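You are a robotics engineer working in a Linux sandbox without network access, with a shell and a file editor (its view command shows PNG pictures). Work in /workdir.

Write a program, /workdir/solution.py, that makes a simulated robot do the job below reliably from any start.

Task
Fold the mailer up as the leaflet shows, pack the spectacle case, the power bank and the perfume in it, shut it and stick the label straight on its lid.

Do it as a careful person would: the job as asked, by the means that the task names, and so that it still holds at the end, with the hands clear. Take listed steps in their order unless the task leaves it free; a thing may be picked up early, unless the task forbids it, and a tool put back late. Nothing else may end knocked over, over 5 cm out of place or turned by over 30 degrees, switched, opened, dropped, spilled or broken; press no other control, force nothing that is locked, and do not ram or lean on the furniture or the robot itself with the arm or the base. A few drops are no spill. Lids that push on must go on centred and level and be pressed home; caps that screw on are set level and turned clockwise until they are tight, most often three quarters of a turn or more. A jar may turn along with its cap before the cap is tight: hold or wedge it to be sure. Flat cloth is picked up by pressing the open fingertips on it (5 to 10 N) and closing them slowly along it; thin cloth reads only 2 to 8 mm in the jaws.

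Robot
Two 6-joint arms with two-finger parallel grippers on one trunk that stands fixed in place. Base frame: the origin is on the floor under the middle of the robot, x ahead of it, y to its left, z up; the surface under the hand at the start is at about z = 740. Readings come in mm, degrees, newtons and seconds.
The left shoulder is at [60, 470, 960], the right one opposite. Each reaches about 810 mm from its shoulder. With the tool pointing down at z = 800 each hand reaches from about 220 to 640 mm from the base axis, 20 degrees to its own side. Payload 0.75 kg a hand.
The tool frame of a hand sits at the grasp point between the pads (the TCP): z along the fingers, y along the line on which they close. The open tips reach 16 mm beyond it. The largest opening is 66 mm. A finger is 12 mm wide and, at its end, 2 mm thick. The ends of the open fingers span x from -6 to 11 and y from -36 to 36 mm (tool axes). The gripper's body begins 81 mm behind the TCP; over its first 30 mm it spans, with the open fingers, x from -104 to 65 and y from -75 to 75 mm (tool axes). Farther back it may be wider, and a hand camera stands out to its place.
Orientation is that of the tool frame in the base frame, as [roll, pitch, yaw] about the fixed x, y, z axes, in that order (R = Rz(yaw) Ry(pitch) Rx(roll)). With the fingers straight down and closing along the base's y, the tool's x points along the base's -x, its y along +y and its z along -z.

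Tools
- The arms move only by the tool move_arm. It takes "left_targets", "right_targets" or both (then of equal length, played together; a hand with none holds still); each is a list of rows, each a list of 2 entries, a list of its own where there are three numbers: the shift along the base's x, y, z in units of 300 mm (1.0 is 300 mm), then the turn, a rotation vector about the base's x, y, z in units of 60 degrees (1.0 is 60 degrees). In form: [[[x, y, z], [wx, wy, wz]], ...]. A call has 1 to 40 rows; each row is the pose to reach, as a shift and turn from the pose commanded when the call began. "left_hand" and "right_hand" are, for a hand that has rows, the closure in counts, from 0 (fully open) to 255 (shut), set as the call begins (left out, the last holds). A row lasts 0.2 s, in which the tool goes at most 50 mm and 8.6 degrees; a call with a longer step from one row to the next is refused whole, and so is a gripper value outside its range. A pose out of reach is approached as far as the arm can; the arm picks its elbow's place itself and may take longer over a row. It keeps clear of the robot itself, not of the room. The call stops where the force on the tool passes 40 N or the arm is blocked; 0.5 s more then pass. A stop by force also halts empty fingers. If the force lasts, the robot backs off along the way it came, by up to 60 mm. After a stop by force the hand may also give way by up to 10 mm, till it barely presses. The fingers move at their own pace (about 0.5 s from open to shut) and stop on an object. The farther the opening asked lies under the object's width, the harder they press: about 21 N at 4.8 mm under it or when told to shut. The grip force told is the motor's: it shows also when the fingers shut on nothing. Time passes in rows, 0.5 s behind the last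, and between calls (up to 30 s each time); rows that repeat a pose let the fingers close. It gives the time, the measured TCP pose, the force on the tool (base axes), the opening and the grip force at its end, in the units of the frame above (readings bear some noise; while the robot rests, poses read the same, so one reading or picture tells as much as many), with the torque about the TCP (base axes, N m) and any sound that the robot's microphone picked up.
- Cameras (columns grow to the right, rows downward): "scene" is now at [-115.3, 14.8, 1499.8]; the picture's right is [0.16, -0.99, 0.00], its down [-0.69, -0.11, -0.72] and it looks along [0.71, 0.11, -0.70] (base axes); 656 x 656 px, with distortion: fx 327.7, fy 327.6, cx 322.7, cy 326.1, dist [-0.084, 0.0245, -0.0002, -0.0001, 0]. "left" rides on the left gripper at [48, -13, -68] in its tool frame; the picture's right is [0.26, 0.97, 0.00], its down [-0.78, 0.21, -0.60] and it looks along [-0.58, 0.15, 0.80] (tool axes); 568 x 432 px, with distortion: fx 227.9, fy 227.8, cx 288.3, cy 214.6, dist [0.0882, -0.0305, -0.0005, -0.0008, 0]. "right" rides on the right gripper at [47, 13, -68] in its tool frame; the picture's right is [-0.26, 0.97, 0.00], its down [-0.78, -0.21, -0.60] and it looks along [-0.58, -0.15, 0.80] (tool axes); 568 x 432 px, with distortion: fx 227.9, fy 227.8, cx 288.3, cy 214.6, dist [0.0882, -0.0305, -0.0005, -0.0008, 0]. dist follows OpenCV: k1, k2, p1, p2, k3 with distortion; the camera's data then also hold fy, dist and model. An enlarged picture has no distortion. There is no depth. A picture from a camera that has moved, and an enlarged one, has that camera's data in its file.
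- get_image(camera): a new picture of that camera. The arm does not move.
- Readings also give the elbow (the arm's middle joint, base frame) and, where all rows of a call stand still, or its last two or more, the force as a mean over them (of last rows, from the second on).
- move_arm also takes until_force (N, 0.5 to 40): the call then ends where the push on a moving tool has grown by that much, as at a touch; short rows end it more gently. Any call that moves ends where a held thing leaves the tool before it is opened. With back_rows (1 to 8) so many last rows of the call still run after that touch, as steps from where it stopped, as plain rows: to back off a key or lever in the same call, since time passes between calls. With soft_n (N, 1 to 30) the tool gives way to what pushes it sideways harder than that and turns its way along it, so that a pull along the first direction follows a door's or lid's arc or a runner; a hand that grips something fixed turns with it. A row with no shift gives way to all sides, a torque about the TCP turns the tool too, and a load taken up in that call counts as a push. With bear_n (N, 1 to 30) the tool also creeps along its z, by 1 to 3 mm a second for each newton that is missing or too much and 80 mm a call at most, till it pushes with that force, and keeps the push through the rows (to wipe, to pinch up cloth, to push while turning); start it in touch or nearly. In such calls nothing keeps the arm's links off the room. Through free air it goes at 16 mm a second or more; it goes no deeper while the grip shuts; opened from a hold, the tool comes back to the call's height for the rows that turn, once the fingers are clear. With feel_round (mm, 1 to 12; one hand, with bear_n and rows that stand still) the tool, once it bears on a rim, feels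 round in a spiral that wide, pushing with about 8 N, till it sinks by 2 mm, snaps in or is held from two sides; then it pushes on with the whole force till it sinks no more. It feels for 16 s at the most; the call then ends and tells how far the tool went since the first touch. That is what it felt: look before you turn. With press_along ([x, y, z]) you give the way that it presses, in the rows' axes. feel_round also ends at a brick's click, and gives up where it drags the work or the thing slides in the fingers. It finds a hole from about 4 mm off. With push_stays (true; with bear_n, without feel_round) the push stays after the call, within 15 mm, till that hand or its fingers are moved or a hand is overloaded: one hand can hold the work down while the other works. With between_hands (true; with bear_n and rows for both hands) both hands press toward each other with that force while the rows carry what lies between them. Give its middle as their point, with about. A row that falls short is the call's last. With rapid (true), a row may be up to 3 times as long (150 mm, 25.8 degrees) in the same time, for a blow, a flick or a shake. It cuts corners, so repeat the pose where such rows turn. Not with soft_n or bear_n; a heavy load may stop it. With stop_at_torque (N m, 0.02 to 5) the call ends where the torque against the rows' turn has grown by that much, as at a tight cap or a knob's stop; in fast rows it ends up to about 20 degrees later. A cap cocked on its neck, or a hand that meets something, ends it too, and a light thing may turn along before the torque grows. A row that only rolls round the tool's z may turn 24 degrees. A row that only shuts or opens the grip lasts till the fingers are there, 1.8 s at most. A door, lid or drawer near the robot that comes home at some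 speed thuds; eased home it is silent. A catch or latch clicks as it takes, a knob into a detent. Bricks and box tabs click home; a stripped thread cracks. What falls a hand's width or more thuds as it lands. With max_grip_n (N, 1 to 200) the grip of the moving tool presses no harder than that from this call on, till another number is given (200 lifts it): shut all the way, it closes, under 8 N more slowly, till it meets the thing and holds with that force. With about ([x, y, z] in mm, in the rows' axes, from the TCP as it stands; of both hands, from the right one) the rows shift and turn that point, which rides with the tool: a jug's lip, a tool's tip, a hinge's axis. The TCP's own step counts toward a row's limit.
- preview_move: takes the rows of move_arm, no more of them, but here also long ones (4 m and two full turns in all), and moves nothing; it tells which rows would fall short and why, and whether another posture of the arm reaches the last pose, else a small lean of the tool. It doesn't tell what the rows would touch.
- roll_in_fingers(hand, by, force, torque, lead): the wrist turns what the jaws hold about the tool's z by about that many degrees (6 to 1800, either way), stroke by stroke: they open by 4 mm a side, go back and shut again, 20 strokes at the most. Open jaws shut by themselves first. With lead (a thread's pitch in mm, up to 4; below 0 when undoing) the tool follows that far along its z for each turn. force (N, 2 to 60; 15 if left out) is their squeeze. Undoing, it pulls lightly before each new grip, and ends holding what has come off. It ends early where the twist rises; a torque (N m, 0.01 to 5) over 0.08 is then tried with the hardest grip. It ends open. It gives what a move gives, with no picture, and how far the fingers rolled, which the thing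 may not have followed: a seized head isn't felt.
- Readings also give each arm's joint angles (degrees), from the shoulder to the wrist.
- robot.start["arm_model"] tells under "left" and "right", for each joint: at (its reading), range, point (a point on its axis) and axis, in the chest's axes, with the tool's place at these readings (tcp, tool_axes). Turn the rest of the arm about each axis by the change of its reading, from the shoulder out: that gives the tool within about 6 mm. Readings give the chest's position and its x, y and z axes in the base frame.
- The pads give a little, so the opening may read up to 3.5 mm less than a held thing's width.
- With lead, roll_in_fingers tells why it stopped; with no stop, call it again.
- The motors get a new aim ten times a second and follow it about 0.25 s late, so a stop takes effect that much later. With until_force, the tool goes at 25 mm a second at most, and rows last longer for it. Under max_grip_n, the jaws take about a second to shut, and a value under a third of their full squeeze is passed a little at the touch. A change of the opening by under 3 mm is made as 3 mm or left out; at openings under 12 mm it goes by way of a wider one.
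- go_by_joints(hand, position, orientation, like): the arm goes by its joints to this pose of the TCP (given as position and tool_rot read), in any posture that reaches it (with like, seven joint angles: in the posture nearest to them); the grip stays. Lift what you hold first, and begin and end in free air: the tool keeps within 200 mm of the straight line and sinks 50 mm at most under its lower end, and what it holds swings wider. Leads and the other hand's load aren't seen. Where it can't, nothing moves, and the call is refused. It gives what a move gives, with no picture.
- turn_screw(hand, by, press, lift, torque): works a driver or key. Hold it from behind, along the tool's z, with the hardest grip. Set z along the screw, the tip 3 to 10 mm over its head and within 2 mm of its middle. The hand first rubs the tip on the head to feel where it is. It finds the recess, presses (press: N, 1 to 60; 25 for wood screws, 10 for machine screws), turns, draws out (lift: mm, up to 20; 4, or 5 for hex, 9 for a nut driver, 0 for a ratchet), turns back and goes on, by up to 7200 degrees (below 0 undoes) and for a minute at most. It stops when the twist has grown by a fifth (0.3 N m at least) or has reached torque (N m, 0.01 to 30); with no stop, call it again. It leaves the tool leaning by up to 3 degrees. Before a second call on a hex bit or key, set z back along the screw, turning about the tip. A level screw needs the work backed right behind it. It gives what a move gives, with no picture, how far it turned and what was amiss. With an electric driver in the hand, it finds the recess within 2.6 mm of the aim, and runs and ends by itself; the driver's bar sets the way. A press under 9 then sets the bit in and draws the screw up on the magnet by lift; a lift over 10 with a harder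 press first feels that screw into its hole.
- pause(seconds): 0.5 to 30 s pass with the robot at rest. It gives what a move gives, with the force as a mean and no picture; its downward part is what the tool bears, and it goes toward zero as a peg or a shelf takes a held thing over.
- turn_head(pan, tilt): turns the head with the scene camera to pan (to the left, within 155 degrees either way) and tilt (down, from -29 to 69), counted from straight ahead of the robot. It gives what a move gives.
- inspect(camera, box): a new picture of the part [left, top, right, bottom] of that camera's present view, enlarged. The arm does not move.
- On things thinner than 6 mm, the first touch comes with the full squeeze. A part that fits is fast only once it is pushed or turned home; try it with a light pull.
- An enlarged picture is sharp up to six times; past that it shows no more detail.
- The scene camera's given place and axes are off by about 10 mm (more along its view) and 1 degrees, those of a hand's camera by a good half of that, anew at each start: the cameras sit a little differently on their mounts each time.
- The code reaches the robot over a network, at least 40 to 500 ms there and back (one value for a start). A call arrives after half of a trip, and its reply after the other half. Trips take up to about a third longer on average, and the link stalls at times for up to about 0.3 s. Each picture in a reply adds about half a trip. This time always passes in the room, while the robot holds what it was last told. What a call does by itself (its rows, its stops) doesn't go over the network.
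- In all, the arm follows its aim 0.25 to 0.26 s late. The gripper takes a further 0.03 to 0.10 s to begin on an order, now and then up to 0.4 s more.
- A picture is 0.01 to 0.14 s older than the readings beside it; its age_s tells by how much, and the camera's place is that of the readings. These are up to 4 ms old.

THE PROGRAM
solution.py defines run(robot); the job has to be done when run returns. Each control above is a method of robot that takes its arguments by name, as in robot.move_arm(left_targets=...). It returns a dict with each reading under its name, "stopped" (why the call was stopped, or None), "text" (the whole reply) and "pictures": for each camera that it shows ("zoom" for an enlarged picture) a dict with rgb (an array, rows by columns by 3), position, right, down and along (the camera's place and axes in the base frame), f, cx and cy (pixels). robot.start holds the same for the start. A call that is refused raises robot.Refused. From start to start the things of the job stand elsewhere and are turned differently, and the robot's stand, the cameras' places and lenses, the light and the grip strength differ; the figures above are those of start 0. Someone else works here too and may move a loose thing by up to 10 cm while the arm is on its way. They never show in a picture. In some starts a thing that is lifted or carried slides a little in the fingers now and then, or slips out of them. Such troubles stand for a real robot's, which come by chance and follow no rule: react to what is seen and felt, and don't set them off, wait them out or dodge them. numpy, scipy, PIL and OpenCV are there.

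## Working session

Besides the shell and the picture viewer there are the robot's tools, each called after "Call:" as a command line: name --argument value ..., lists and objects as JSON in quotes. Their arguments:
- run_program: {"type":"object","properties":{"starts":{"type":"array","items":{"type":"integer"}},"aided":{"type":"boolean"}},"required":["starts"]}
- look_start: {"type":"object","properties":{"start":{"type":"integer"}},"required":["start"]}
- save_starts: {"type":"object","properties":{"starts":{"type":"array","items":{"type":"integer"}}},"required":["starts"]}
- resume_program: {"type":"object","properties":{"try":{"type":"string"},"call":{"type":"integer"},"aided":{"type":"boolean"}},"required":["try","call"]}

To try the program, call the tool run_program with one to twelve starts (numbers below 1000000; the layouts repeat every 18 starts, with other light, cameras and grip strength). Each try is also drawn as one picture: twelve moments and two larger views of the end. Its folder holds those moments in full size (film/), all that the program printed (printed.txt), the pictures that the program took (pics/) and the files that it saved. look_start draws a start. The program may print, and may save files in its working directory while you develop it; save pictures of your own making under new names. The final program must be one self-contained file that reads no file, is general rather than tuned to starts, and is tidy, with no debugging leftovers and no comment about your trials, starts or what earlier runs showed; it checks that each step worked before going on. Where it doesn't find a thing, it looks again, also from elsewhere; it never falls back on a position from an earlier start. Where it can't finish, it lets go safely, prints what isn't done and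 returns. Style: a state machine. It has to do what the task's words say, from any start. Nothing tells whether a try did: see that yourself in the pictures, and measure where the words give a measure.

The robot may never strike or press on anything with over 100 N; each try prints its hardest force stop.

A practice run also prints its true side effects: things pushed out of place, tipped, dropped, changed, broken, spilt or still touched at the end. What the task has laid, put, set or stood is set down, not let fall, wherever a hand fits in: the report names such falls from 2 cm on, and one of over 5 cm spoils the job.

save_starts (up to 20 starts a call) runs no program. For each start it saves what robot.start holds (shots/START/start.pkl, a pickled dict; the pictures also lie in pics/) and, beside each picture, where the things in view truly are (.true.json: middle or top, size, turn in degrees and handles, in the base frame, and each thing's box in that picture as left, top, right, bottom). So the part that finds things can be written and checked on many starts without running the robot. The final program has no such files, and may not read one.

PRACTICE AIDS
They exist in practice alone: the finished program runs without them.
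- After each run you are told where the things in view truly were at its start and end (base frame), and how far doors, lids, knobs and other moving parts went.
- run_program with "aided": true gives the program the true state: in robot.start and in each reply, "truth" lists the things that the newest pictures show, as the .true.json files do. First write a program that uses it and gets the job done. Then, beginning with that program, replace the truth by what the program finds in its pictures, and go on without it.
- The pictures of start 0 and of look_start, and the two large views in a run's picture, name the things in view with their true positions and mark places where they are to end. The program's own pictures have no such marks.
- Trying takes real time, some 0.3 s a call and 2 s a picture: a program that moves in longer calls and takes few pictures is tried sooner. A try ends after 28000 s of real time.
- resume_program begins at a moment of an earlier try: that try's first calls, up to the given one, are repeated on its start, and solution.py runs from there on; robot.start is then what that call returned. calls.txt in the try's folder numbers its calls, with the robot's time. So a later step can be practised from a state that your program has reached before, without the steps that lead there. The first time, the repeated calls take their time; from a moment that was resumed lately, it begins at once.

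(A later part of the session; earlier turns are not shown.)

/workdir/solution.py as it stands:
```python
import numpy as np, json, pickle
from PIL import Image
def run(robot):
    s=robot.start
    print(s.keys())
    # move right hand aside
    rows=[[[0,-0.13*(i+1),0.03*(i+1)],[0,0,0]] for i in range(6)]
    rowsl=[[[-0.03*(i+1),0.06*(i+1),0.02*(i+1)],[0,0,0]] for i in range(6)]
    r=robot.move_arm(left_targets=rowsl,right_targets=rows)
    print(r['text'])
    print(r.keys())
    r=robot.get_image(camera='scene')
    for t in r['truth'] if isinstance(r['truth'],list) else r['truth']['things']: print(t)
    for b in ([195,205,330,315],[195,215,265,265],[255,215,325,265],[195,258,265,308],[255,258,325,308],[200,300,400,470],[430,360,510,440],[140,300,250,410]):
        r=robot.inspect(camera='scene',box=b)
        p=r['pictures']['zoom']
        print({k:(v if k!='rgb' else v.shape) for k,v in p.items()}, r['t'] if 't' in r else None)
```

Call:
run_program --starts '[0]' --aided true

```text
start 0: the program ran to its end; ended at 3 s after 10 calls; force stops 0; side effects: none; picture: runs/003_start0/film.png
truly, at the start (base frame, mm): mailer middle [344.0, 144.0, 741.0], turned -85.0 degrees; spectacle case middle [397.0, 483.0, 753.0], turned -3.0 degrees; mailer inside top [348.0, 144.0, 743.0], turned -85.0 degrees; power bank middle [583.0, 444.0, 750.0], turned -13.0 degrees; perfume middle [444.0, 587.0, 753.0], turned 47.0 degrees; label middle [390.0, -274.0, 815.0], turned -107.0 degrees; mailer right front ear middle [266.0, 16.0, 741.0], turned to -0.0 degrees (shut 90.0, open 0.0); mailer right outer wall middle [355.0, 14.0, 741.0], turned to -0.0 degrees (shut 90.0, open 0.0); mailer right wall top middle [358.0, -20.0, 741.0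], turned to 0.0 degrees (shut 90.0, open 0.0); mailer right inner wall middle [361.0, -54.0, 741.0], turned to 0.0 degrees (shut 90.0, open 0.0); mailer front wall middle [254.0, 136.0, 741.0], turned to -0.0 degrees (shut 90.0, open 0.0); mailer right back ear middle [443.0, 31.0, 741.0], turned to 0.0 degrees (shut 90.0, open 0.0); mailer back wall middle [435.0, 152.0, 741.0], turned to -0.0 degrees (shut 90.0, open 0.0); mailer left inner wall middle [328.0, 342.0, 741.0], turned to 0.0 degrees (shut 90.0, open 0.0); mailer left front ear middle [245.0, 257.0, 741.0], turned to -0.0 degrees (shut 90.0, open 0.0); mailer left wall top middle [331.0, 308.0, 741.0], turned to 0.0 degrees (shut 90.0, open 0.0)
truly, at the end (base frame, mm): mailer middle [344.0, 144.0, 741.0], turned -85.0 degrees; spectacle case middle [397.0, 483.0, 753.0], turned -3.0 degrees; mailer inside top [348.0, 144.0, 743.0], turned -85.0 degrees; power bank middle [583.0, 444.0, 750.0], turned -13.0 degrees; perfume middle [444.0, 587.0, 753.0], turned 47.0 degrees; label middle [390.0, -274.0, 815.0], turned -107.0 degrees; label feeder middle [438.0, -289.0, 777.0], turned -107.0 degrees; mailer right inner wall middle [361.0, -54.0, 741.0], turned to 0.0 degrees (shut 90.0, open 0.0); mailer right wall top middle [358.0, -20.0, 741.0], turned to 0.0 degrees (shut 90.0, open 0.0); mailer right front ear middle [266.0, 16.0, 741.0], turned to -0.0 degrees (shut 90.0, open 0.0); mailer right outer wall middle [355.0, 14.0, 741.0], turned to -0.0 degrees (shut 90.0, open 0.0); mailer left inner wall middle [328.0, 342.0, 741.0], turned to 0.0 degrees (shut 90.0, open 0.0); mailer right back ear middle [443.0, 31.0, 741.0], turned to 0.0 degrees (shut 90.0, open 0.0); mailer left wall top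 middle [331.0, 308.0, 741.0], turned to 0.0 degrees (shut 90.0, open 0.0); mailer left outer wall middle [333.0, 274.0, 741.0], turned to -0.0 degrees (shut 90.0, open 0.0); mailer left back ear middle [423.0, 272.0, 741.0], turned to 0.0 degrees (shut 90.0, open 0.0)
truly, parts that move: mailer right front ear turns from 90 (shut) to 0 (open) degrees: -0 at the start, -0 to -0 on the way, -0 at the end; mailer right outer wall turns from 90 (shut) to 0 (open) degrees: -0 at the start, -0 to -0 on the way, -0 at the end; mailer right wall top turns from 90 (shut) to 0 (open) degrees: 0 at the start, 0 to 0 on the way, 0 at the end; mailer right inner wall turns from 90 (shut) to 0 (open) degrees: 0 at the start, 0 to 0 on the way, 0 at the end; mailer front wall turns from 90 (shut) to 0 (open) degrees: -0 at the start, -0 to -0 on the way, -0 at the end; mailer right back ear turns from 90 (shut) to 0 (open) degrees: 0 at the start, 0 to 0 on the way, 0 at the end; mailer back wall turns from 90 (shut) to 0 (open) degrees: -0 at the start, -0 to -0 on the way, -0 at the end; mailer left inner wall turns from 90 (shut) to 0 (open) degrees: 0 at the start, 0 to 0 on the way, 0 at the end
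name': 'mailer left outer wall', 'centre': [333.0, 274.0, 741.0], 'moves': 'turns', 'axis': [1.0, 0.08, 0.0], 'pivot': [336.0, 242.0, 741.0], 'now': -0.0, 'shut_open': [90.0, 0.0]}
{'name': 'mailer left back ear', 'centre': [423.0, 272.0, 741.0], 'handles': [[417.0, 293.0, 741.0]], 'moves': 'turns', 'axis': [1.0, 0.08, 0.0], 'pivot': [427.0, 246.0, 741.0], 'now': 0.0, 'shut_open': [90.0, 0.0]}
{'position': array([-115.3,   14.8, 1499.8]), 'right': array([ 0.1587, -0.9873,  0.    ]), 'down': array([-0.6872, -0.1105, -0.718 ]), 'along': array([ 0.7089,  0.114 , -0.696 ]), 'f': 1557.2, 'cx': 620.9, 'cy': 648.9, 'age_s': 0.104, 'rgb': (656, 656, 3)} None
{'position': array([-115.3,   14.8, 1499.8]), 'right': array([ 0.1587, -0.9873,  0.    ]), 'down': array([-0.6872, -0.1105, -0.718 ]), 'along': array([ 0.7089,  0.114 , -0.696 ]), 'f': 2965.4, 'cx': 1180.7, 'cy': 1119.5, 'age_s': 0.104, 'rgb': (656, 656, 3)} None
{'position': array([-115.3,   14.8, 1499.8]), 'right': array([ 0.1587, -0.9873,  0.    ]), 'down': array([-0.6872, -0.1105, -0.718 ]), 'along': array([ 0.7089,  0.114 , -0.696 ]), 'f': 3032.4, 'cx': 634.5, 'cy': 1132.1, 'age_s': 0.104, 'rgb': (656, 656, 3)} None
{'position': array([-115.3,   14.8, 1499.8]), 'right': array([ 0.1587, -0.9873,  0.    ]), 'down': array([-0.6872, -0.1105, -0.718 ]), 'along': array([ 0.7089,  0.114 , -0.696 ]), 'f': 2987.4, 'cx': 1183.0, 'cy': 726.0, 'age_s': 0.127, 'rgb': (656, 656, 3)} None
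{'position': array([-115.3,   14.8, 1499.8]), 'right': array([ 0.1587, -0.9873,  0.    ]), 'down': array([-0.6872, -0.1105, -0.718 ]), 'along': array([ 0.7089,  0.114 , -0.696 ]), 'f': 3051.5, 'cx': 634.4, 'cy': 731.7, 'age_s': 0.126, 'rgb': (656, 656, 3)} None
{'position': array([-115.3,   14.8, 1499.8]), 'right': array([ 0.1587, -0.9873,  0.    ]), 'down': array([-0.6872, -0.1105, -0.718 ]), 'along': array([ 0.7089,  0.114 , -0.696 ]), 'f': 1049.0, 'cx': 403.4, 'cy': 133.4, 'age_s': 0.126, 'rgb': (656, 656, 3)} None
{'position': array([-115.3,   14.8, 1499.8]), 'right': array([ 0.1587, -0.9873,  0.    ]), 'down': array([-0.6872, -0.1105, -0.718 ]), 'along': array([ 0.7089,  0.114 , -0.696 ]), 'f': 2507.0, 'cx': -828.9, 'cy': -254.9, 'age_s': 0.102, 'rgb': (656, 656, 3)} None
{'position': array([-115.3,   14.8, 1499.8]), 'right': array([ 0.1587, -0.9873,  0.    ]), 'down': array([-0.6872, -0.1105, -0.718 ]), 'along': array([ 0.7089,  0.114 , -0.696 ]), 'f': 1864.9, 'cx': 1071.4, 'cy': 157.8, 'age_s': 0.125, 'rgb': (656, 656, 3)} None
```

```bash
cd /workdir; ls -R runs/003_start0; cat runs/003_start0/calls.txt; head -c 5000 runs/003_start0/printed.txt; python3 -c "
import glob,numpy as np
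from PIL import Image
f=sorted(glob.glob('runs/003_start0/pics/*zoom*.png'))
a=[np.array(Image.open(x).convert('RGB')) for x in f]
Image.fromarray(np.vstack([np.hstack([a[1][90:570],a[2][90:570]]),np.hstack([a[3][90:570],a[4][90:570]])])).save('pics/leaf.png')
Image.fromarray(np.hstack(a[5:8])).save('pics/oth.png')
"
```

```text
runs/003_start0:
calls.txt
film
film.png
pics
printed.txt
solution.py

runs/003_start0/film:
00_0s.png
01_0s.png
02_0s.png
03_2s.png
04_2s.png
05_2s.png
06_2s.png
07_2s.png
08_2s.png
09_3s.png
10_3s.png
11_3s.png

runs/003_start0/pics:
000_left.json
000_left.png
000_right.json
000_right.png
000_scene.json
000_scene.png
002_scene.json
002_scene.png
003_zoom.json
003_zoom.png
004_zoom.json
004_zoom.png
005_zoom.json
005_zoom.png
006_zoom.json
006_zoom.png
007_zoom.json
007_zoom.png
008_zoom.json
008_zoom.png
009_zoom.json
009_zoom.png
010_zoom.json
010_zoom.png
1 1.8 s move_arm
2 1.8 s get_image
3 1.9 s inspect
4 2.0 s inspect
5 2.1 s inspect
6 2.2 s inspect
7 2.3 s inspect
8 2.4 s inspect
9 2.5 s inspect
10 2.6 s inspect
dict_keys(['stopped', 'text', 't', 'left_position', 'left_tool_rot', 'left_force', 'left_moment', 'left_finger_gap', 'left_grip_force', 'left_joint angles', 'left_elbow', 'right_position', 'right_tool_rot', 'right_force', 'right_moment', 'right_finger_gap', 'right_grip_force', 'right_joint angles', 'right_elbow', 'chest position', 'chest axes', 'head pan, tilt', 'truth', 'pictures', 'arm_model'])
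t: 1.8
left_position: [335.2, 536.8, 1085.6]
left_tool_rot: [-179.6, -0.9, -179.9]
left_force: [2.6, 0.3, -1.3]
left_moment: [0.03, -0.09, 0.0]
left_finger_gap: 66.0
left_grip_force: 0.0
left_joint angles: [-13.8, -13.6, 0.0, 99.9, 0.2, 94.7, -13.7]
left_elbow: [48.0, 466.9, 1266.0]
right_position: [288.8, -198.2, 1036.2]
right_tool_rot: [-179.3, -0.4, 179.9]
right_force: [2.6, 3.6, 1.9]
right_moment: [0.01, -0.02, -0.01]
right_finger_gap: 66.0
right_grip_force: 0.0
right_joint angles: [49.9, -0.1, 0.0, 94.7, -0.1, 86.2, 50.0]
right_elbow: [98.2, -425.0, 1260.0]
left joints allow a turn about the tool's z of: [160.0, -180.0]
right joints allow a turn about the tool's z of: [120.0, -220.0]
chest position: [0.2, -0.1, 960.1]
chest axes: [[1.0, 0.0, 0.0], [0.0, 1.0, 0.0], [0.0, 0.0, 1.0]]
head pan, tilt: [9.1, 44.1]
dict_keys(['stopped', 'text', 't', 'left_position', 'left_tool_rot', 'left_force', 'left_moment', 'left_finger_gap', 'left_grip_force', 'left_joint angles', 'left_elbow', 'right_position', 'right_tool_rot', 'right_force', 'right_moment', 'right_finger_gap', 'right_grip_force', 'right_joint angles', 'right_elbow', "left joints allow a turn about the tool's z of", "right joints allow a turn about the tool's z of", 'chest position', 'chest axes', 'head pan, tilt', 'truth', 'pictures'])
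{'name': 'mailer', 'centre': [344.0, 144.0, 741.0], 'size': [196.0, 118.0, 3.0], 'yaw': -85.0, 'tilt': 0, 'foot_top_z': [740.0, 743.0]}
{'name': 'spectacle case', 'centre': [397.0, 483.0, 753.0], 'size': [135.0, 48.0, 26.0], 'yaw': -3.0, 'tilt': 0, 'foot_top_z': [740.0, 766.0]}
{'name': 'mailer inside', 'top': [348.0, 144.0, 743.0], 'size': [152.0, 91.0], 'yaw': -85.0}
{'name': 'power bank', 'centre': [583.0, 444.0, 750.0], 'size': [85.0, 50.0, 20.0], 'yaw': -13.0, 'tilt': 0, 'foot_top_z': [740.0, 760.0]}
{'name': 'perfume', 'centre': [444.0, 587.0, 753.0], 'size': [75.0, 34.0, 26.0], 'yaw': 47.0, 'tilt': 0, 'foot_top_z': [740.0, 766.0]}
{'name': 'label', 'centre': [390.0, -274.0, 815.0], 'size': [100.0, 66.0, 0.0], 'yaw': -107.0, 'tilt': 0, 'foot_top_z': [815.0, 816.0]}
{'name': 'label feeder', 'centre': [438.0, -289.0, 777.0], 'size': [120.0, 118.0, 75.0], 'yaw': -107.0, 'tilt': 0, 'foot_top_z': [740.0, 815.0]}
{'name': 'mailer right inner wall', 'centre': [361.0, -54.0, 741.0], 'handles': [[363.0, -78.0, 741.0]], 'moves': 'turns', 'axis': [-1.0, -0.08, 0.0], 'pivot': [359.0, -24.0, 741.0], 'now': 0.0, 'shut_open': [90.0, 0.0]}
{'name': 'mailer right wall top', 'centre': [358.0, -20.0, 741.0], 'moves': 'turns', 'axis': [-1.0, -0.08, 0.0], 'pivot': [358.0, -17.0, 741.0], 'now': 0.0, 'shut_open': [90.0, 0.0]}
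{'name': 'mailer right front ear', 'centre': [266.0, 16.0, 741.0], 'handles': [[271.0, -5.0, 741.0]], 'moves': 'turns', 'axis': [-1.0, -0.08, 0.0], 'pivot': [261.0, 42.0, 741.0], 'now': -0.0, 'shut_open': [90.0, 0.0]}
{'name': 'mailer right outer wall', 'centre': [355.0, 14.0, 741.0], 'moves': 'turns', 'axis': [-1.0, -0.08, 0.0], 'pivot': [353.0, 46.0, 741.0], 'now': -0.0, 'shut_open': [90.0, 0.0]}
{'name': 'mailer left inner wall', 'centre': [328.0, 342.0, 741.0], 'handles': [[326.0, 366.0, 741.0]], 'moves': 'turns', 'axis': [1.0, 0.08, 0.0], 'pivot': [330.0, 311.0, 741.0], 'now': 0.0, 'shut_open': [90.0, 0.0]}
{'name': 'mailer right back ear', 'centre': [443.0, 31.0, 741.0], 'handles': [[441.0, 10.0, 741.0]], 'moves': 'turns', 'axis': [-1.0, -0.08, 0.0], 'pivot': [443.0, 57.0, 741.0], 'now': 0.0, 'shut_open': [90.0, 0.0]}
{'name': 'mailer left wall top', 'centre': [331.0, 308.0, 741.0], 'moves': 'turns', 'axis': [1.0, 0.08, 0.0], 'pivot': [331.0, 305.0, 741.0], 'now': 0.0, 'shut_open': [90.0, 0.0]}
{'name': 'mailer left outer wall', 'centre': [333.0, 274.0, 741.0], 'moves': 'turns', 'axis': [1.0, 0.08, 0.0], 'pivot': [336.0, 242.0, 741.0], 'now': -0.0, 'shut_open': [90.0, 0.0]}
{'name': 'mailer left back ear', 'centre': [423.0, 272.0, 741.0], 'handles': [[417.0, 293.0, 741.0]], 'moves': 'turns', 'axis': [1.0, 0.08, 0.0], 'pivot': [427.0, 246.0, 741.0], 'now': 0.0, 'shut_open': [90.0, 0.0]}
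{'position': array([-115.3,   14.8, 1499.8]), 'right': array([ 0.1587, -0.9873,  0.    ]), 'down': array([-0.6872, -0.1105, -0.718 ]), 'along': array([ 0.7089,  0.114 , -0.696 ]), 'f': 1557.2, 'cx': 620.9, 'cy': 648.9, 'age_s': 0.104, 'rgb': (656, 656, 3)} None
{'position': array([-115.3,   14.8, 1499.8]), 'right': array([ 0.1587, -0.9873,  0.    ]), 'down': array([-0.6872, -0.1105, -0.718 ]), 'along': array([ 0.7089,  0.114 , -0.696 ]), 'f': 2965.4, 'cx': 1180.7, 'cy': 1119.5, 'age_s': 0.104, 'rgb': (656, 656, 3)} None
{'position': ar
```

View /workdir/pics/leaf.png

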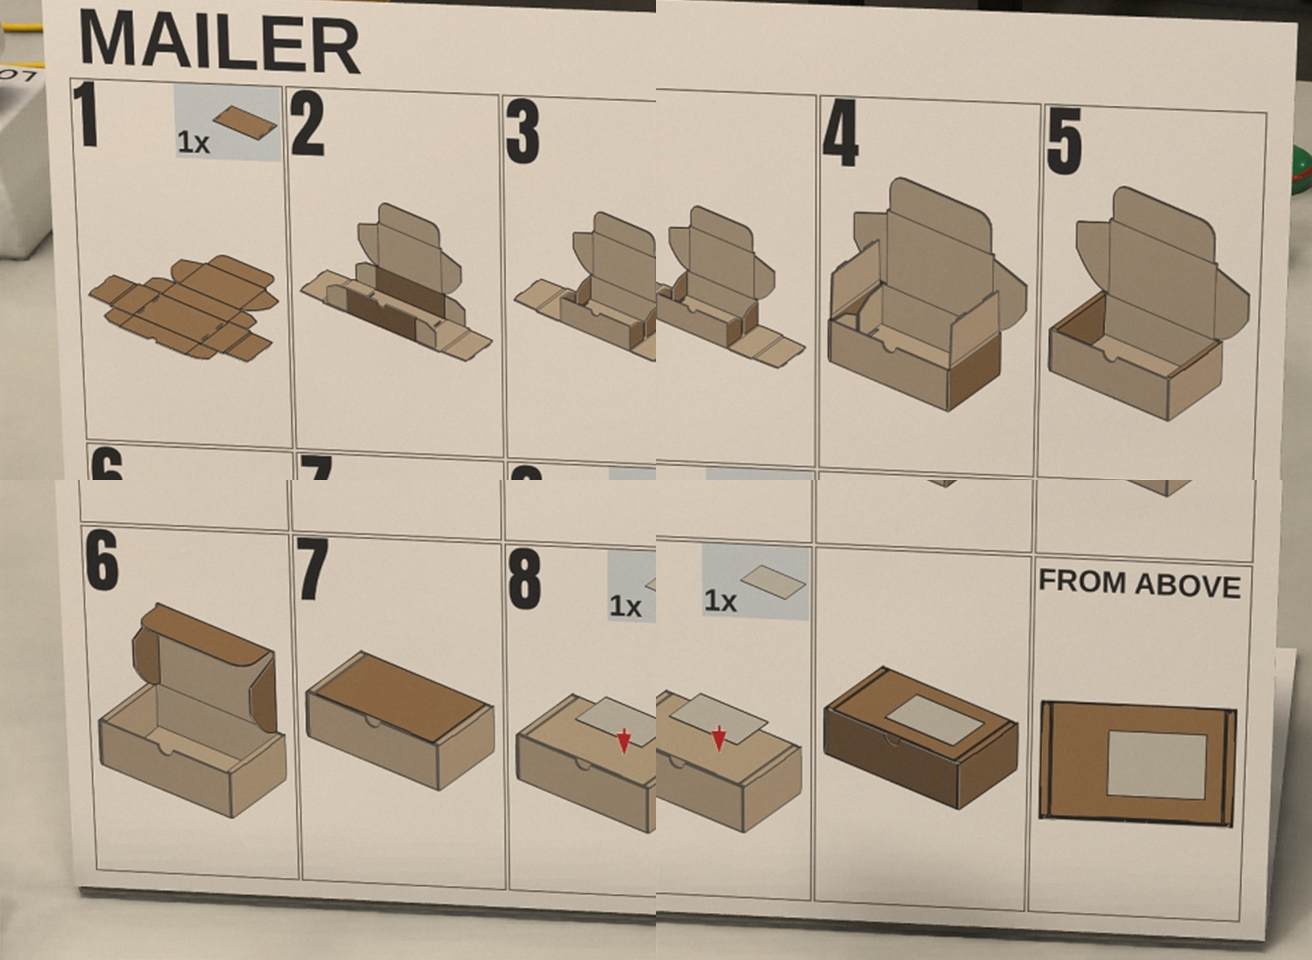

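View /workdir/pics/oth.png

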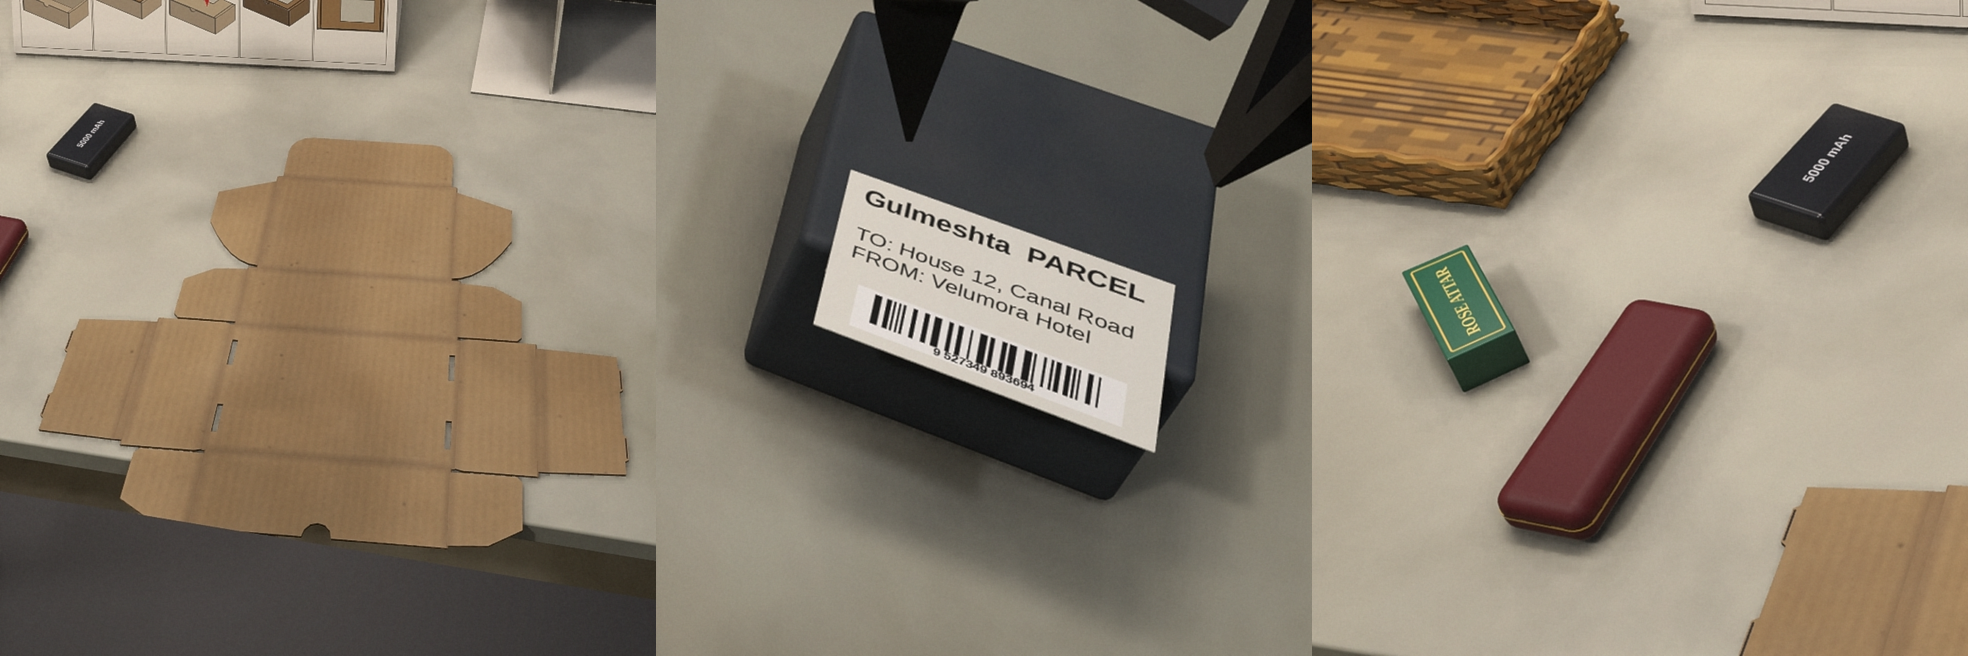

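View /workdir/runs/003_start0/film.png

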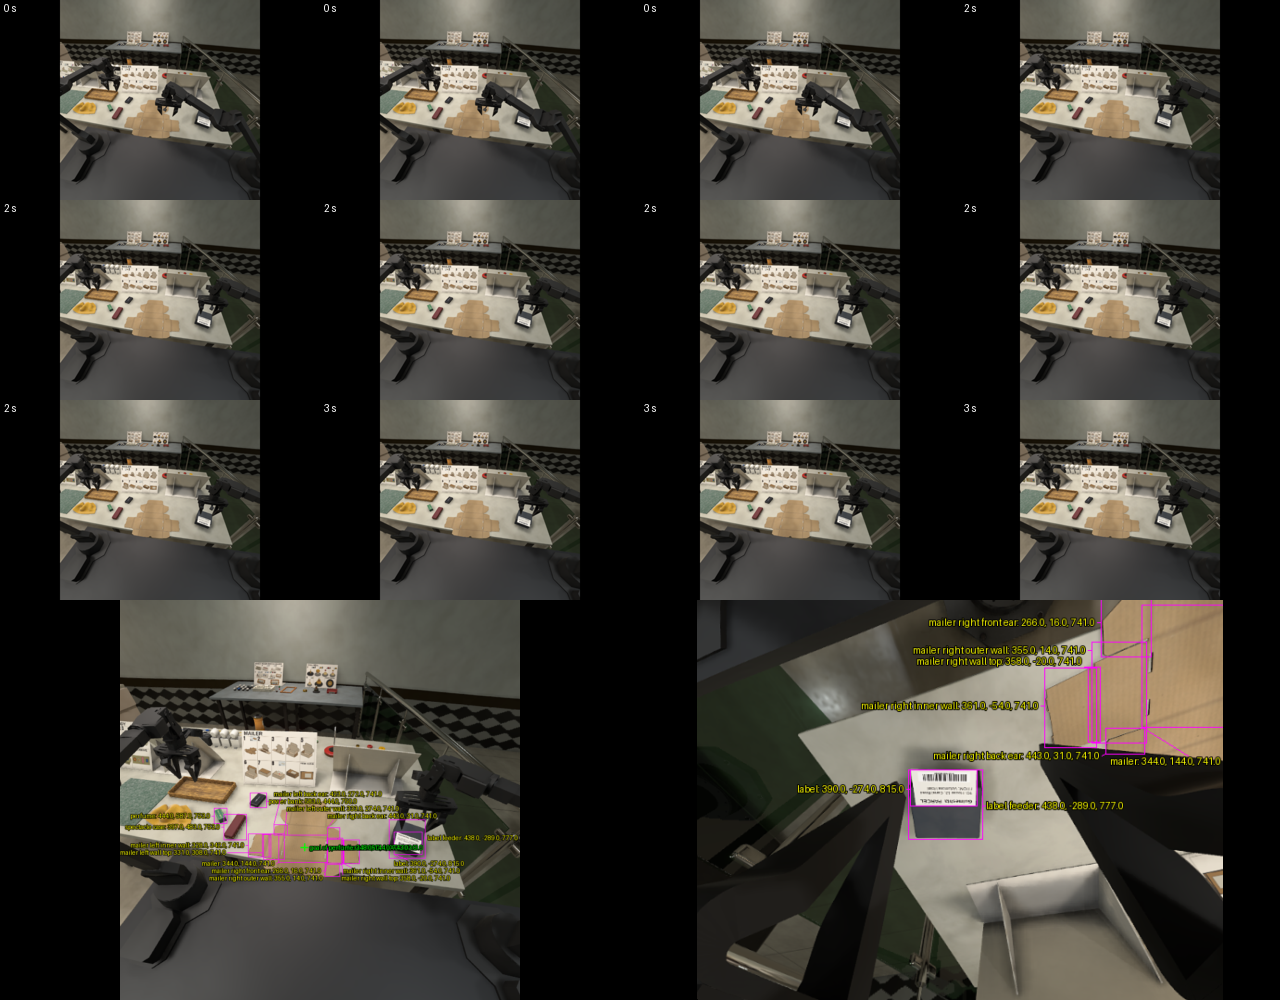

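```bash
cd /workdir; cat > parts.py <<'EOF'
import json,pickle,numpy as np,collections
P=collections.defaultdict(list)
for s in range(18):
    T={}
    for c in ['scene','left','right']:
        for t in json.load(open(f'shots/{s}/pics/000_{c}.true.json'))['things']:
            T[t['name']]=t
    m=T['mailer']; c=np.array(m['centre']); 
    # refine yaw
    a=np.radians(m['yaw']+90)
    R=np.array([[np.cos(a),-np.sin(a),0],[np.sin(a),np.cos(a),0],[0,0,1]])
    for n,t in T.items():
        if n.startswith('mailer ') and 'pivot' in t:
            P[n].append(np.r_[R.T@(np.array(t['centre'])-c),R.T@(np.array(t['pivot'])-c),R.T@np.array(t['axis']),R.T@(np.array(t.get('handles',[c])[0])-c),t['shut_open']])
        elif n not in('mailer','mailer inside','spectacle case','power bank','perfume','label'): print(s,t)
np.set_printoptions(precision=1,suppress=True,linewidth=200)
for n in sorted(P): print(n,len(P[n]),np.mean(P[n],0))
EOF
python3 parts.py
```

```text
3 {'name': 'mailer leaflet', 'centre': [723.0, 235.0, 873.0], 'size': [420.0, 193.0, 265.0], 'yaw': -88.0, 'tilt': 0, 'foot_top_z': [740.0, 1005.0], 'box': [370, 205, 581, 437]}
mailer back wall 14 [90.8 -0.1  0.  59.  -0.2  0.  -0.  -1.   0.   0.   0.   0.  90.   0. ]
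mailer front wall 17 [-90.   -0.    0.  -58.8   0.1   0.    0.    1.    0.    0.    0.    0.   90.    0. ]
mailer left back ear 12 [ 89.7 120.8   0.   91.6  94.3   0.    1.   -0.    0.   85.9 141.5   0.   90.    0. ]
mailer left front ear 10 [-88.5 121.5   0.  -90.5  95.2   0.    1.   -0.    0.  -84.6 142.2   0.   90.    0. ]
mailer left inner wall 10 [  0.6 199.    0.    0.5 167.9   0.    1.   -0.    0.    0.5 222.3   0.   90.    0. ]
mailer left lid wing 3 [180.4 110.2   0.  178.3  86.5   0.    1.   -0.    0.  192.9 132.4   0.   90.    0. ]
mailer left outer wall 14 [  0.3 129.9   0.    0.3  98.1   0.    1.   -0.    0.    0.    0.    0.   90.    0. ]
mailer left wall top 12 [  0.7 164.8   0.    0.6 161.1   0.    1.   -0.    0.    0.    0.    0.   90.    0. ]
mailer lid 6 [179.8  -0.3   0.  122.   -0.3   0.   -0.   -1.    0.    0.    0.    0.   90.    0. ]
mailer right back ear 16 [  89.3 -121.3    0.    91.2  -95.1    0.    -1.     0.     0.    85.3 -142.     0.    90.     0. ]
mailer right front ear 13 [ -89.3 -120.9    0.   -91.3  -94.7    0.    -1.     0.     0.   -85.4 -141.7    0.    90.     0. ]
mailer right inner wall 13 [  -0.1 -199.1    0.    -0.1 -168.3    0.    -1.     0.     0.    -0.3 -222.5    0.    90.     0. ]
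mailer right lid wing 5 [ 180.5 -109.8    0.   178.6  -86.6    0.    -1.    -0.     0.   192.8 -132.4    0.    90.     0. ]
mailer right outer wall 18 [  -0.1 -130.1    0.     0.2  -98.3    0.    -1.     0.     0.     0.     0.     0.    90.     0. ]
mailer right wall top 16 [  -0.1 -165.     0.    -0.1 -161.3    0.    -1.     0.     0.     0.     0.     0.    90.     0. ]
```

```bash
cd /workdir; pip list 2>/dev/null | head -30; mkdir -p dev
cat > dev/lib0.py <<'EOF'
import numpy as np, cv2, json, pickle, time
from scipy.spatial.transform import Rotation as Rot
np.set_printoptions(precision=1,suppress=True,linewidth=200)
HANDS=('left','right')
def rv(v): return Rot.from_rotvec(np.radians(np.asarray(v,float))).as_matrix()
def logR(R): return np.degrees(Rot.from_matrix(R).as_rotvec())
def rpy(a): return Rot.from_euler('xyz',a,degrees=True).as_matrix()
def Rz(a): return rv([0,0,a])
DOWN=np.diag([-1.,1,-1])
def unit(v):
    v=np.asarray(v,float); return v/np.linalg.norm(v)
def frame(z,y):
    z=unit(z); y=np.asarray(y,float); y=unit(y-z*(y@z)); return np.column_stack([np.cross(y,z),y,z])
class Bot:
    def __init__(s,robot):
        s.r=robot; s.last=robot.start; s.truth={}; s.log=[]
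        s.note(robot.start)
        s.cmd={h:s.pose(h) for h in HANDS}
    def note(s,r):
        if 'left_position' in r: s.last=r
        for t in (r.get('truth') or []): s.truth[t['name']]=dict(t,t=s.last['t'])
        return r
    def pose(s,h): return np.array(s.last[h+'_position'],float),rpy(s.last[h+'_tool_rot'])
    def force(s,h): return np.array(s.last[h+'_force'],float)
    def move(s,left=None,right=None,step=45,turn=8,hold=0,grip={},**kw):
        paths={h:p for h,p in (('left',left),('right',right)) if p is not None}
        n=max(len(p) for p in paths.values())
        rows={h:[] for h in paths}; cur={h:s.cmd[h] for h in paths}
        for i in range(n):
            tg={h:p[min(i,len(p)-1)] for h,p in paths.items()}
            k=max(int(np.ceil(max(np.linalg.norm(tg[h][0]-cur[h][0])/step,np.linalg.norm(logR(tg[h][1]@cur[h][1].T))/turn,1e-3))) for h in paths)
            for h in paths:
                w=logR(tg[h][1]@cur[h][1].T)
                for j in range(1,k+1): rows[h].append((cur[h][0]+(tg[h][0]-cur[h][0])*j/k,rv(w*j/k)@cur[h][1]))
                cur[h]=tg[h]
        for h in paths: rows[h]+=[rows[h][-1]]*hold
        N=len(next(iter(rows.values()))); i=0
        while i<N:
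            j=i+1
            while j<min(N,i+40) and all(np.linalg.norm(logR(rows[h][j][1]@s.cmd[h][1].T))<160 for h in paths): j+=1
            a=dict(kw)
            for h in paths:
                p0,R0=s.cmd[h]
                a[h+'_targets']=[[((p-p0)/300).tolist(),(logR(R@R0.T)/60).tolist()] for p,R in rows[h][i:j]]
                if h in grip: a[h+'_hand']=int(grip[h])
            r=s.note(s.r.move_arm(**a))
            for h in paths: s.cmd[h]=rows[h][j-1]
            if r['stopped']:
                print('   STOP',r['stopped'])
                for h in paths: s.cmd[h]=s.pose(h)
                break
            i=j
        return r
    def pic(s,cam,box=None,name=None):
        r=s.note(s.r.get_image(camera=cam) if box is None else s.r.inspect(camera=cam,box=[int(b) for b in box]))
        p=r['pictures'][cam if box is None else 'zoom']
        s.log.append(dict(name=name,cam=cam,box=box,pic=p,last={k:v for k,v in s.last.items() if k not in('pictures','truth','text')},truth=dict(s.truth)))
        return p
    def save(s): pickle.dump(s.log,open('log.pkl','wb'))
    def show(s,h,tag=''):
        p,R=s.pose(h); print(f"{tag} t={s.last['t']} {h[0]} p",p,'e',p-s.cmd[h][0],'er',logR(R@s.cmd[h][1].T),'F',s.force(h),'gap',s.last[h+'_finger_gap'])
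    def mailer(s):
        m=s.truth['mailer']; return np.array([m['centre'][0],m['centre'][1],740.]),m['yaw']+90
    def angles(s):
        ab=lambda n:''.join(w[0] for w in n.split()[1:])+('' if n!='mailer lid' else 'id')
        return ' '.join(f"{ab(n)}={t['now']:.0f}{'' if t['t']==s.last['t'] else '?'}" for n,t in sorted(s.truth.items()) if 'now' in t)
def project(p,X):
    X=np.asarray(X,float)-p['position']; z=X@p['along']; x=X@p['right']/z; y=X@p['down']/z
    d=p.get('dist')
    if d is not None:
        r2=x*x+y*y; k=1+d[0]*r2+d[1]*r2*r2+d[4]*r2**3
        x,y=x*k+2*d[2]*x*y+d[3]*(r2+2*x*x),y*k+d[2]*(r2+2*y*y)+2*d[3]*x*y
    return np.stack([p['cx']+p['f']*x,p['cy']+p.get('fy',p['f'])*y],-1)
def boxaround(p,X,half):
    u=project(p,X); h=half*p['f']/((np.asarray(X)-p['position'])@p['along'])
    H,W=p['rgb'].shape[:2]
    return [max(0,u[0]-h),max(0,u[1]-h),min(W,u[0]+h),min(H,u[1]+h)]
EOF
cat > dev/mk.sh <<'EOF'
#!/bin/bash
cd /workdir/dev; cat "$@" > ../solution.py
EOF
chmod +x dev/mk.sh
cat > dev/e1.py <<'EOF'
def run(robot):
    b=Bot(robot); A=np.array
    c,a=b.mailer()
    b.move(left=[(A([300,480,1050.]),DOWN)],right=[(A([300,-400,1050.]),DOWN)])
    b.show('left');b.show('right')
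    b.note(robot.turn_head(pan=5,tilt=56))
    sc=b.pic('scene',name='scene')
    for X,Y in [(-40,130),(-40,-130),(170,80),(170,-80)]:
        b.pic('scene',boxaround(sc,c+Rz(a)@A([X,Y,0]),135),name='blank')
    # gripper shape: fingers pointing to -y, closing line square to the view
    P=A([330,150,950.])
    v=unit(P-sc['position'])
    for nm,R,g in [('flat_open',frame([0,-1,0],np.cross(v,[0,-1,0])*-1),0),('flat_shut',None,255),('side',frame([0,-1,0],v),255)]:
        if R is None: R=b.cmd['left'][1]
        print(robot.preview_move(left_targets=[[((P-b.cmd['left'][0])/300).tolist(),(logR(R@b.cmd['left'][1].T)/60).tolist()]])['text'])
        b.move(left=[(P,R)],grip={'left':g},hold=3); b.show('left',nm); print(b.last['left_joint angles'])
        b.pic('scene',boxaround(sc,P-R[:,2]*85,140),name=nm)
        b.pic('left',name=nm)
    b.pic('scene',name='scene')
    b.save()
EOF
dev/mk.sh lib0.py e1.py
```

```text
(no output)
```

Call:
run_program --starts '[14]' --aided true

```text
start 14: the program ran to its end; ended at 15 s after 20 calls; force stops 0; side effects: none; picture: runs/004_start14/film.png
truly, at the start (base frame, mm): mailer middle [314.0, 44.0, 741.0], turned -90.0 degrees; spectacle case middle [255.0, 351.0, 753.0], turned 158.0 degrees; mailer inside top [318.0, 44.0, 743.0], turned -90.0 degrees; power bank middle [389.0, 314.0, 750.0], turned -65.0 degrees; perfume middle [465.0, 435.0, 753.0], turned 62.0 degrees; label middle [266.0, -387.0, 815.0], turned -79.0 degrees; mailer right outer wall middle [315.0, -86.0, 741.0], turned to -0.0 degrees (shut 90.0, open 0.0); mailer right back ear middle [405.0, -76.0, 741.0], turned to 0.0 degrees (shut 90.0, open 0.0); mailer right wall top middle [316.0, -121.0, 741.0], turned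 to 0.0 degrees (shut 90.0, open 0.0); mailer back wall middle [405.0, 45.0, 741.0], turned to -0.0 degrees (shut 90.0, open 0.0); mailer left inner wall middle [313.0, 243.0, 741.0], turned to 0.0 degrees (shut 90.0, open 0.0); mailer right inner wall middle [316.0, -155.0, 741.0], turned to 0.0 degrees (shut 90.0, open 0.0); mailer right front ear middle [226.0, -78.0, 741.0], turned to -0.0 degrees (shut 90.0, open 0.0); mailer left wall top middle [313.0, 209.0, 741.0], turned to 0.0 degrees (shut 90.0, open 0.0); mailer right lid wing middle [495.0, -65.0, 741.0], turned to 0.0 degrees (shut 90.0, open 0.0); mailer front wall middle [224.0, 43.0, 741.0], turned to 0.0 degrees (shut 90.0, open 0.0)
truly, at the end (base frame, mm): mailer middle [314.0, 44.0, 741.0], turned -90.0 degrees; spectacle case middle [255.0, 351.0, 753.0], turned 158.0 degrees; mailer inside top [318.0, 44.0, 743.0], turned -90.0 degrees; power bank middle [389.0, 314.0, 750.0], turned -65.0 degrees; perfume middle [465.0, 435.0, 753.0], turned 62.0 degrees; label middle [266.0, -387.0, 815.0], turned -79.0 degrees; mailer left wall top middle [313.0, 209.0, 741.0], turned to 0.0 degrees (shut 90.0, open 0.0); mailer left outer wall middle [313.0, 174.0, 741.0], turned to -0.0 degrees (shut 90.0, open 0.0); mailer left inner wall middle [313.0, 243.0, 741.0], turned to 0.0 degrees (shut 90.0, open 0.0); mailer left front ear middle [224.0, 164.0, 741.0], turned to -0.0 degrees (shut 90.0, open 0.0); mailer left back ear middle [403.0, 166.0, 741.0], turned to 0.0 degrees (shut 90.0, open 0.0); mailer front wall middle [224.0, 43.0, 741.0], turned to 0.0 degrees (shut 90.0, open 0.0); mailer back wall middle [405.0, 45.0, 741.0], turned to -0.0 degrees (shut 90.0, open 0.0); label feeder middle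 [315.0, -378.0, 777.0], turned -79.0 degrees; mailer left lid wing middle [494.0, 156.0, 741.0], turned to 0.0 degrees (shut 90.0, open 0.0); mailer lid middle [494.0, 45.0, 741.0], turned to -0.0 degrees (shut 90.0, open 0.0)
truly, parts that move: mailer right outer wall turns from 90 (shut) to 0 (open) degrees: -0 at the start, -0 to -0 on the way, -0 at the end; mailer right back ear turns from 90 (shut) to 0 (open) degrees: 0 at the start, 0 to 0 on the way, 0 at the end; mailer right wall top turns from 90 (shut) to 0 (open) degrees: 0 at the start, 0 to 0 on the way, 0 at the end; mailer back wall turns from 90 (shut) to 0 (open) degrees: -0 at the start, -0 to -0 on the way, -0 at the end; mailer left inner wall turns from 90 (shut) to 0 (open) degrees: 0 at the start, 0 to 0 on the way, 0 at the end; mailer right inner wall turns from 90 (shut) to 0 (open) degrees: 0 at the start, 0 to 0 on the way, 0 at the end; mailer right front ear turns from 90 (shut) to 0 (open) degrees: -0 at the start, -0 to -0 on the way, -0 at the end; mailer left wall top turns from 90 (shut) to 0 (open) degrees: 0 at the start, 0 to 0 on the way, 0 at the end
 t=2.4 l p [ 300.1  478.8 1047.5] e [ 0.1 -1.2 -2.5] er [-0.3  0.6  0. ] F [ 0.  -0.3 -2.1] gap 66.1
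 t=2.4 r p [ 303.6 -399.7 1058. ] e [3.6 0.3 8. ] er [ 0.8 -0.2  0.1] F [2.5 0.9 1.4] gap 66.1
left hand would fall short: row 1 (row 1: joint 6 at its end (1 is at the shoulder); short by 59.0 mm and 24.0 degrees; another posture of the arm reaches the last pose)
flat_open t=8.5 l p [323.7 205.4 967.6] e [-6.3 55.4 17.6] er [ 8.  17.5 15.8] F [-1.8  0.2  1.6] gap 66.1
[19.1, 1.9, 0.0, 146.4, 114.3, 64.1, -175.2]
every row is in reach
flat_shut t=10.7 l p [324.1 205.  968.1] e [-5.9 55.  18.1] er [ 7.9 17.3 15.7] F [-0.9  0.2 -0.8] gap 0.0
[19.0, 2.0, 0.0, 146.2, 114.2, 64.3, -175.4]
every row is in reach
side t=14.7 l p [323.9 204.9 967.9] e [-6.1 54.9 17.9] er [16.1 17.6 -7.3] F [-2.   0.6  1. ] gap 0.0
[14.1, 9.9, 0.0, 129.3, 83.4, 76.3, -69.7]
```

```bash
cd /workdir; ls runs/004_start14; cat > dev/v.py <<'EOF'
import sys,pickle,glob,numpy as np,cv2
from PIL import Image
sys.path.insert(0,'/workdir/dev')
def load(run):
    d=glob.glob(f'/workdir/runs/{int(run):03d}_*')[0]
    return pickle.load(open(d+'/log.pkl','rb'))
def sheet(ims,cols,w,out,names=None):
    T=[]
    for i,im in enumerate(ims):
        im=cv2.resize(np.ascontiguousarray(im),(w,int(im.shape[0]*w/im.shape[1])),interpolation=cv2.INTER_AREA)
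        if names: cv2.putText(im,str(names[i]),(3,14),cv2.FONT_HERSHEY_SIMPLEX,0.5,(255,255,0),1,cv2.LINE_AA)
        T.append(im)
    rows=[]
    for i in range(0,len(T),cols):
        r=T[i:i+cols]; h=max(t.shape[0] for t in r)
        r=[np.pad(t,((0,h-t.shape[0]),(0,0),(0,0))) for t in r]+[np.zeros((h,w,3),np.uint8)]*(cols-len(r))
        rows.append(np.hstack(r))
    Image.fromarray(np.vstack(rows)).save(out)
if __name__=='__main__':
    L=load(sys.argv[1]); cols=int(sys.argv[2]); w=int(sys.argv[3])
    idx=eval(sys.argv[4]) if len(sys.argv)>4 else range(len(L))
    sheet([L[i]['pic']['rgb'] for i in idx],cols,w,'/workdir/pics/v.png',[f"{i} {L[i]['name']}" for i in idx])
    print(len(L))
EOF
python3 dev/v.py 4 3 560 "[5,7,9,6,8,11]"
```

```text
calls.txt
film
film.png
log.pkl
pics
printed.txt
solution.py
12
```

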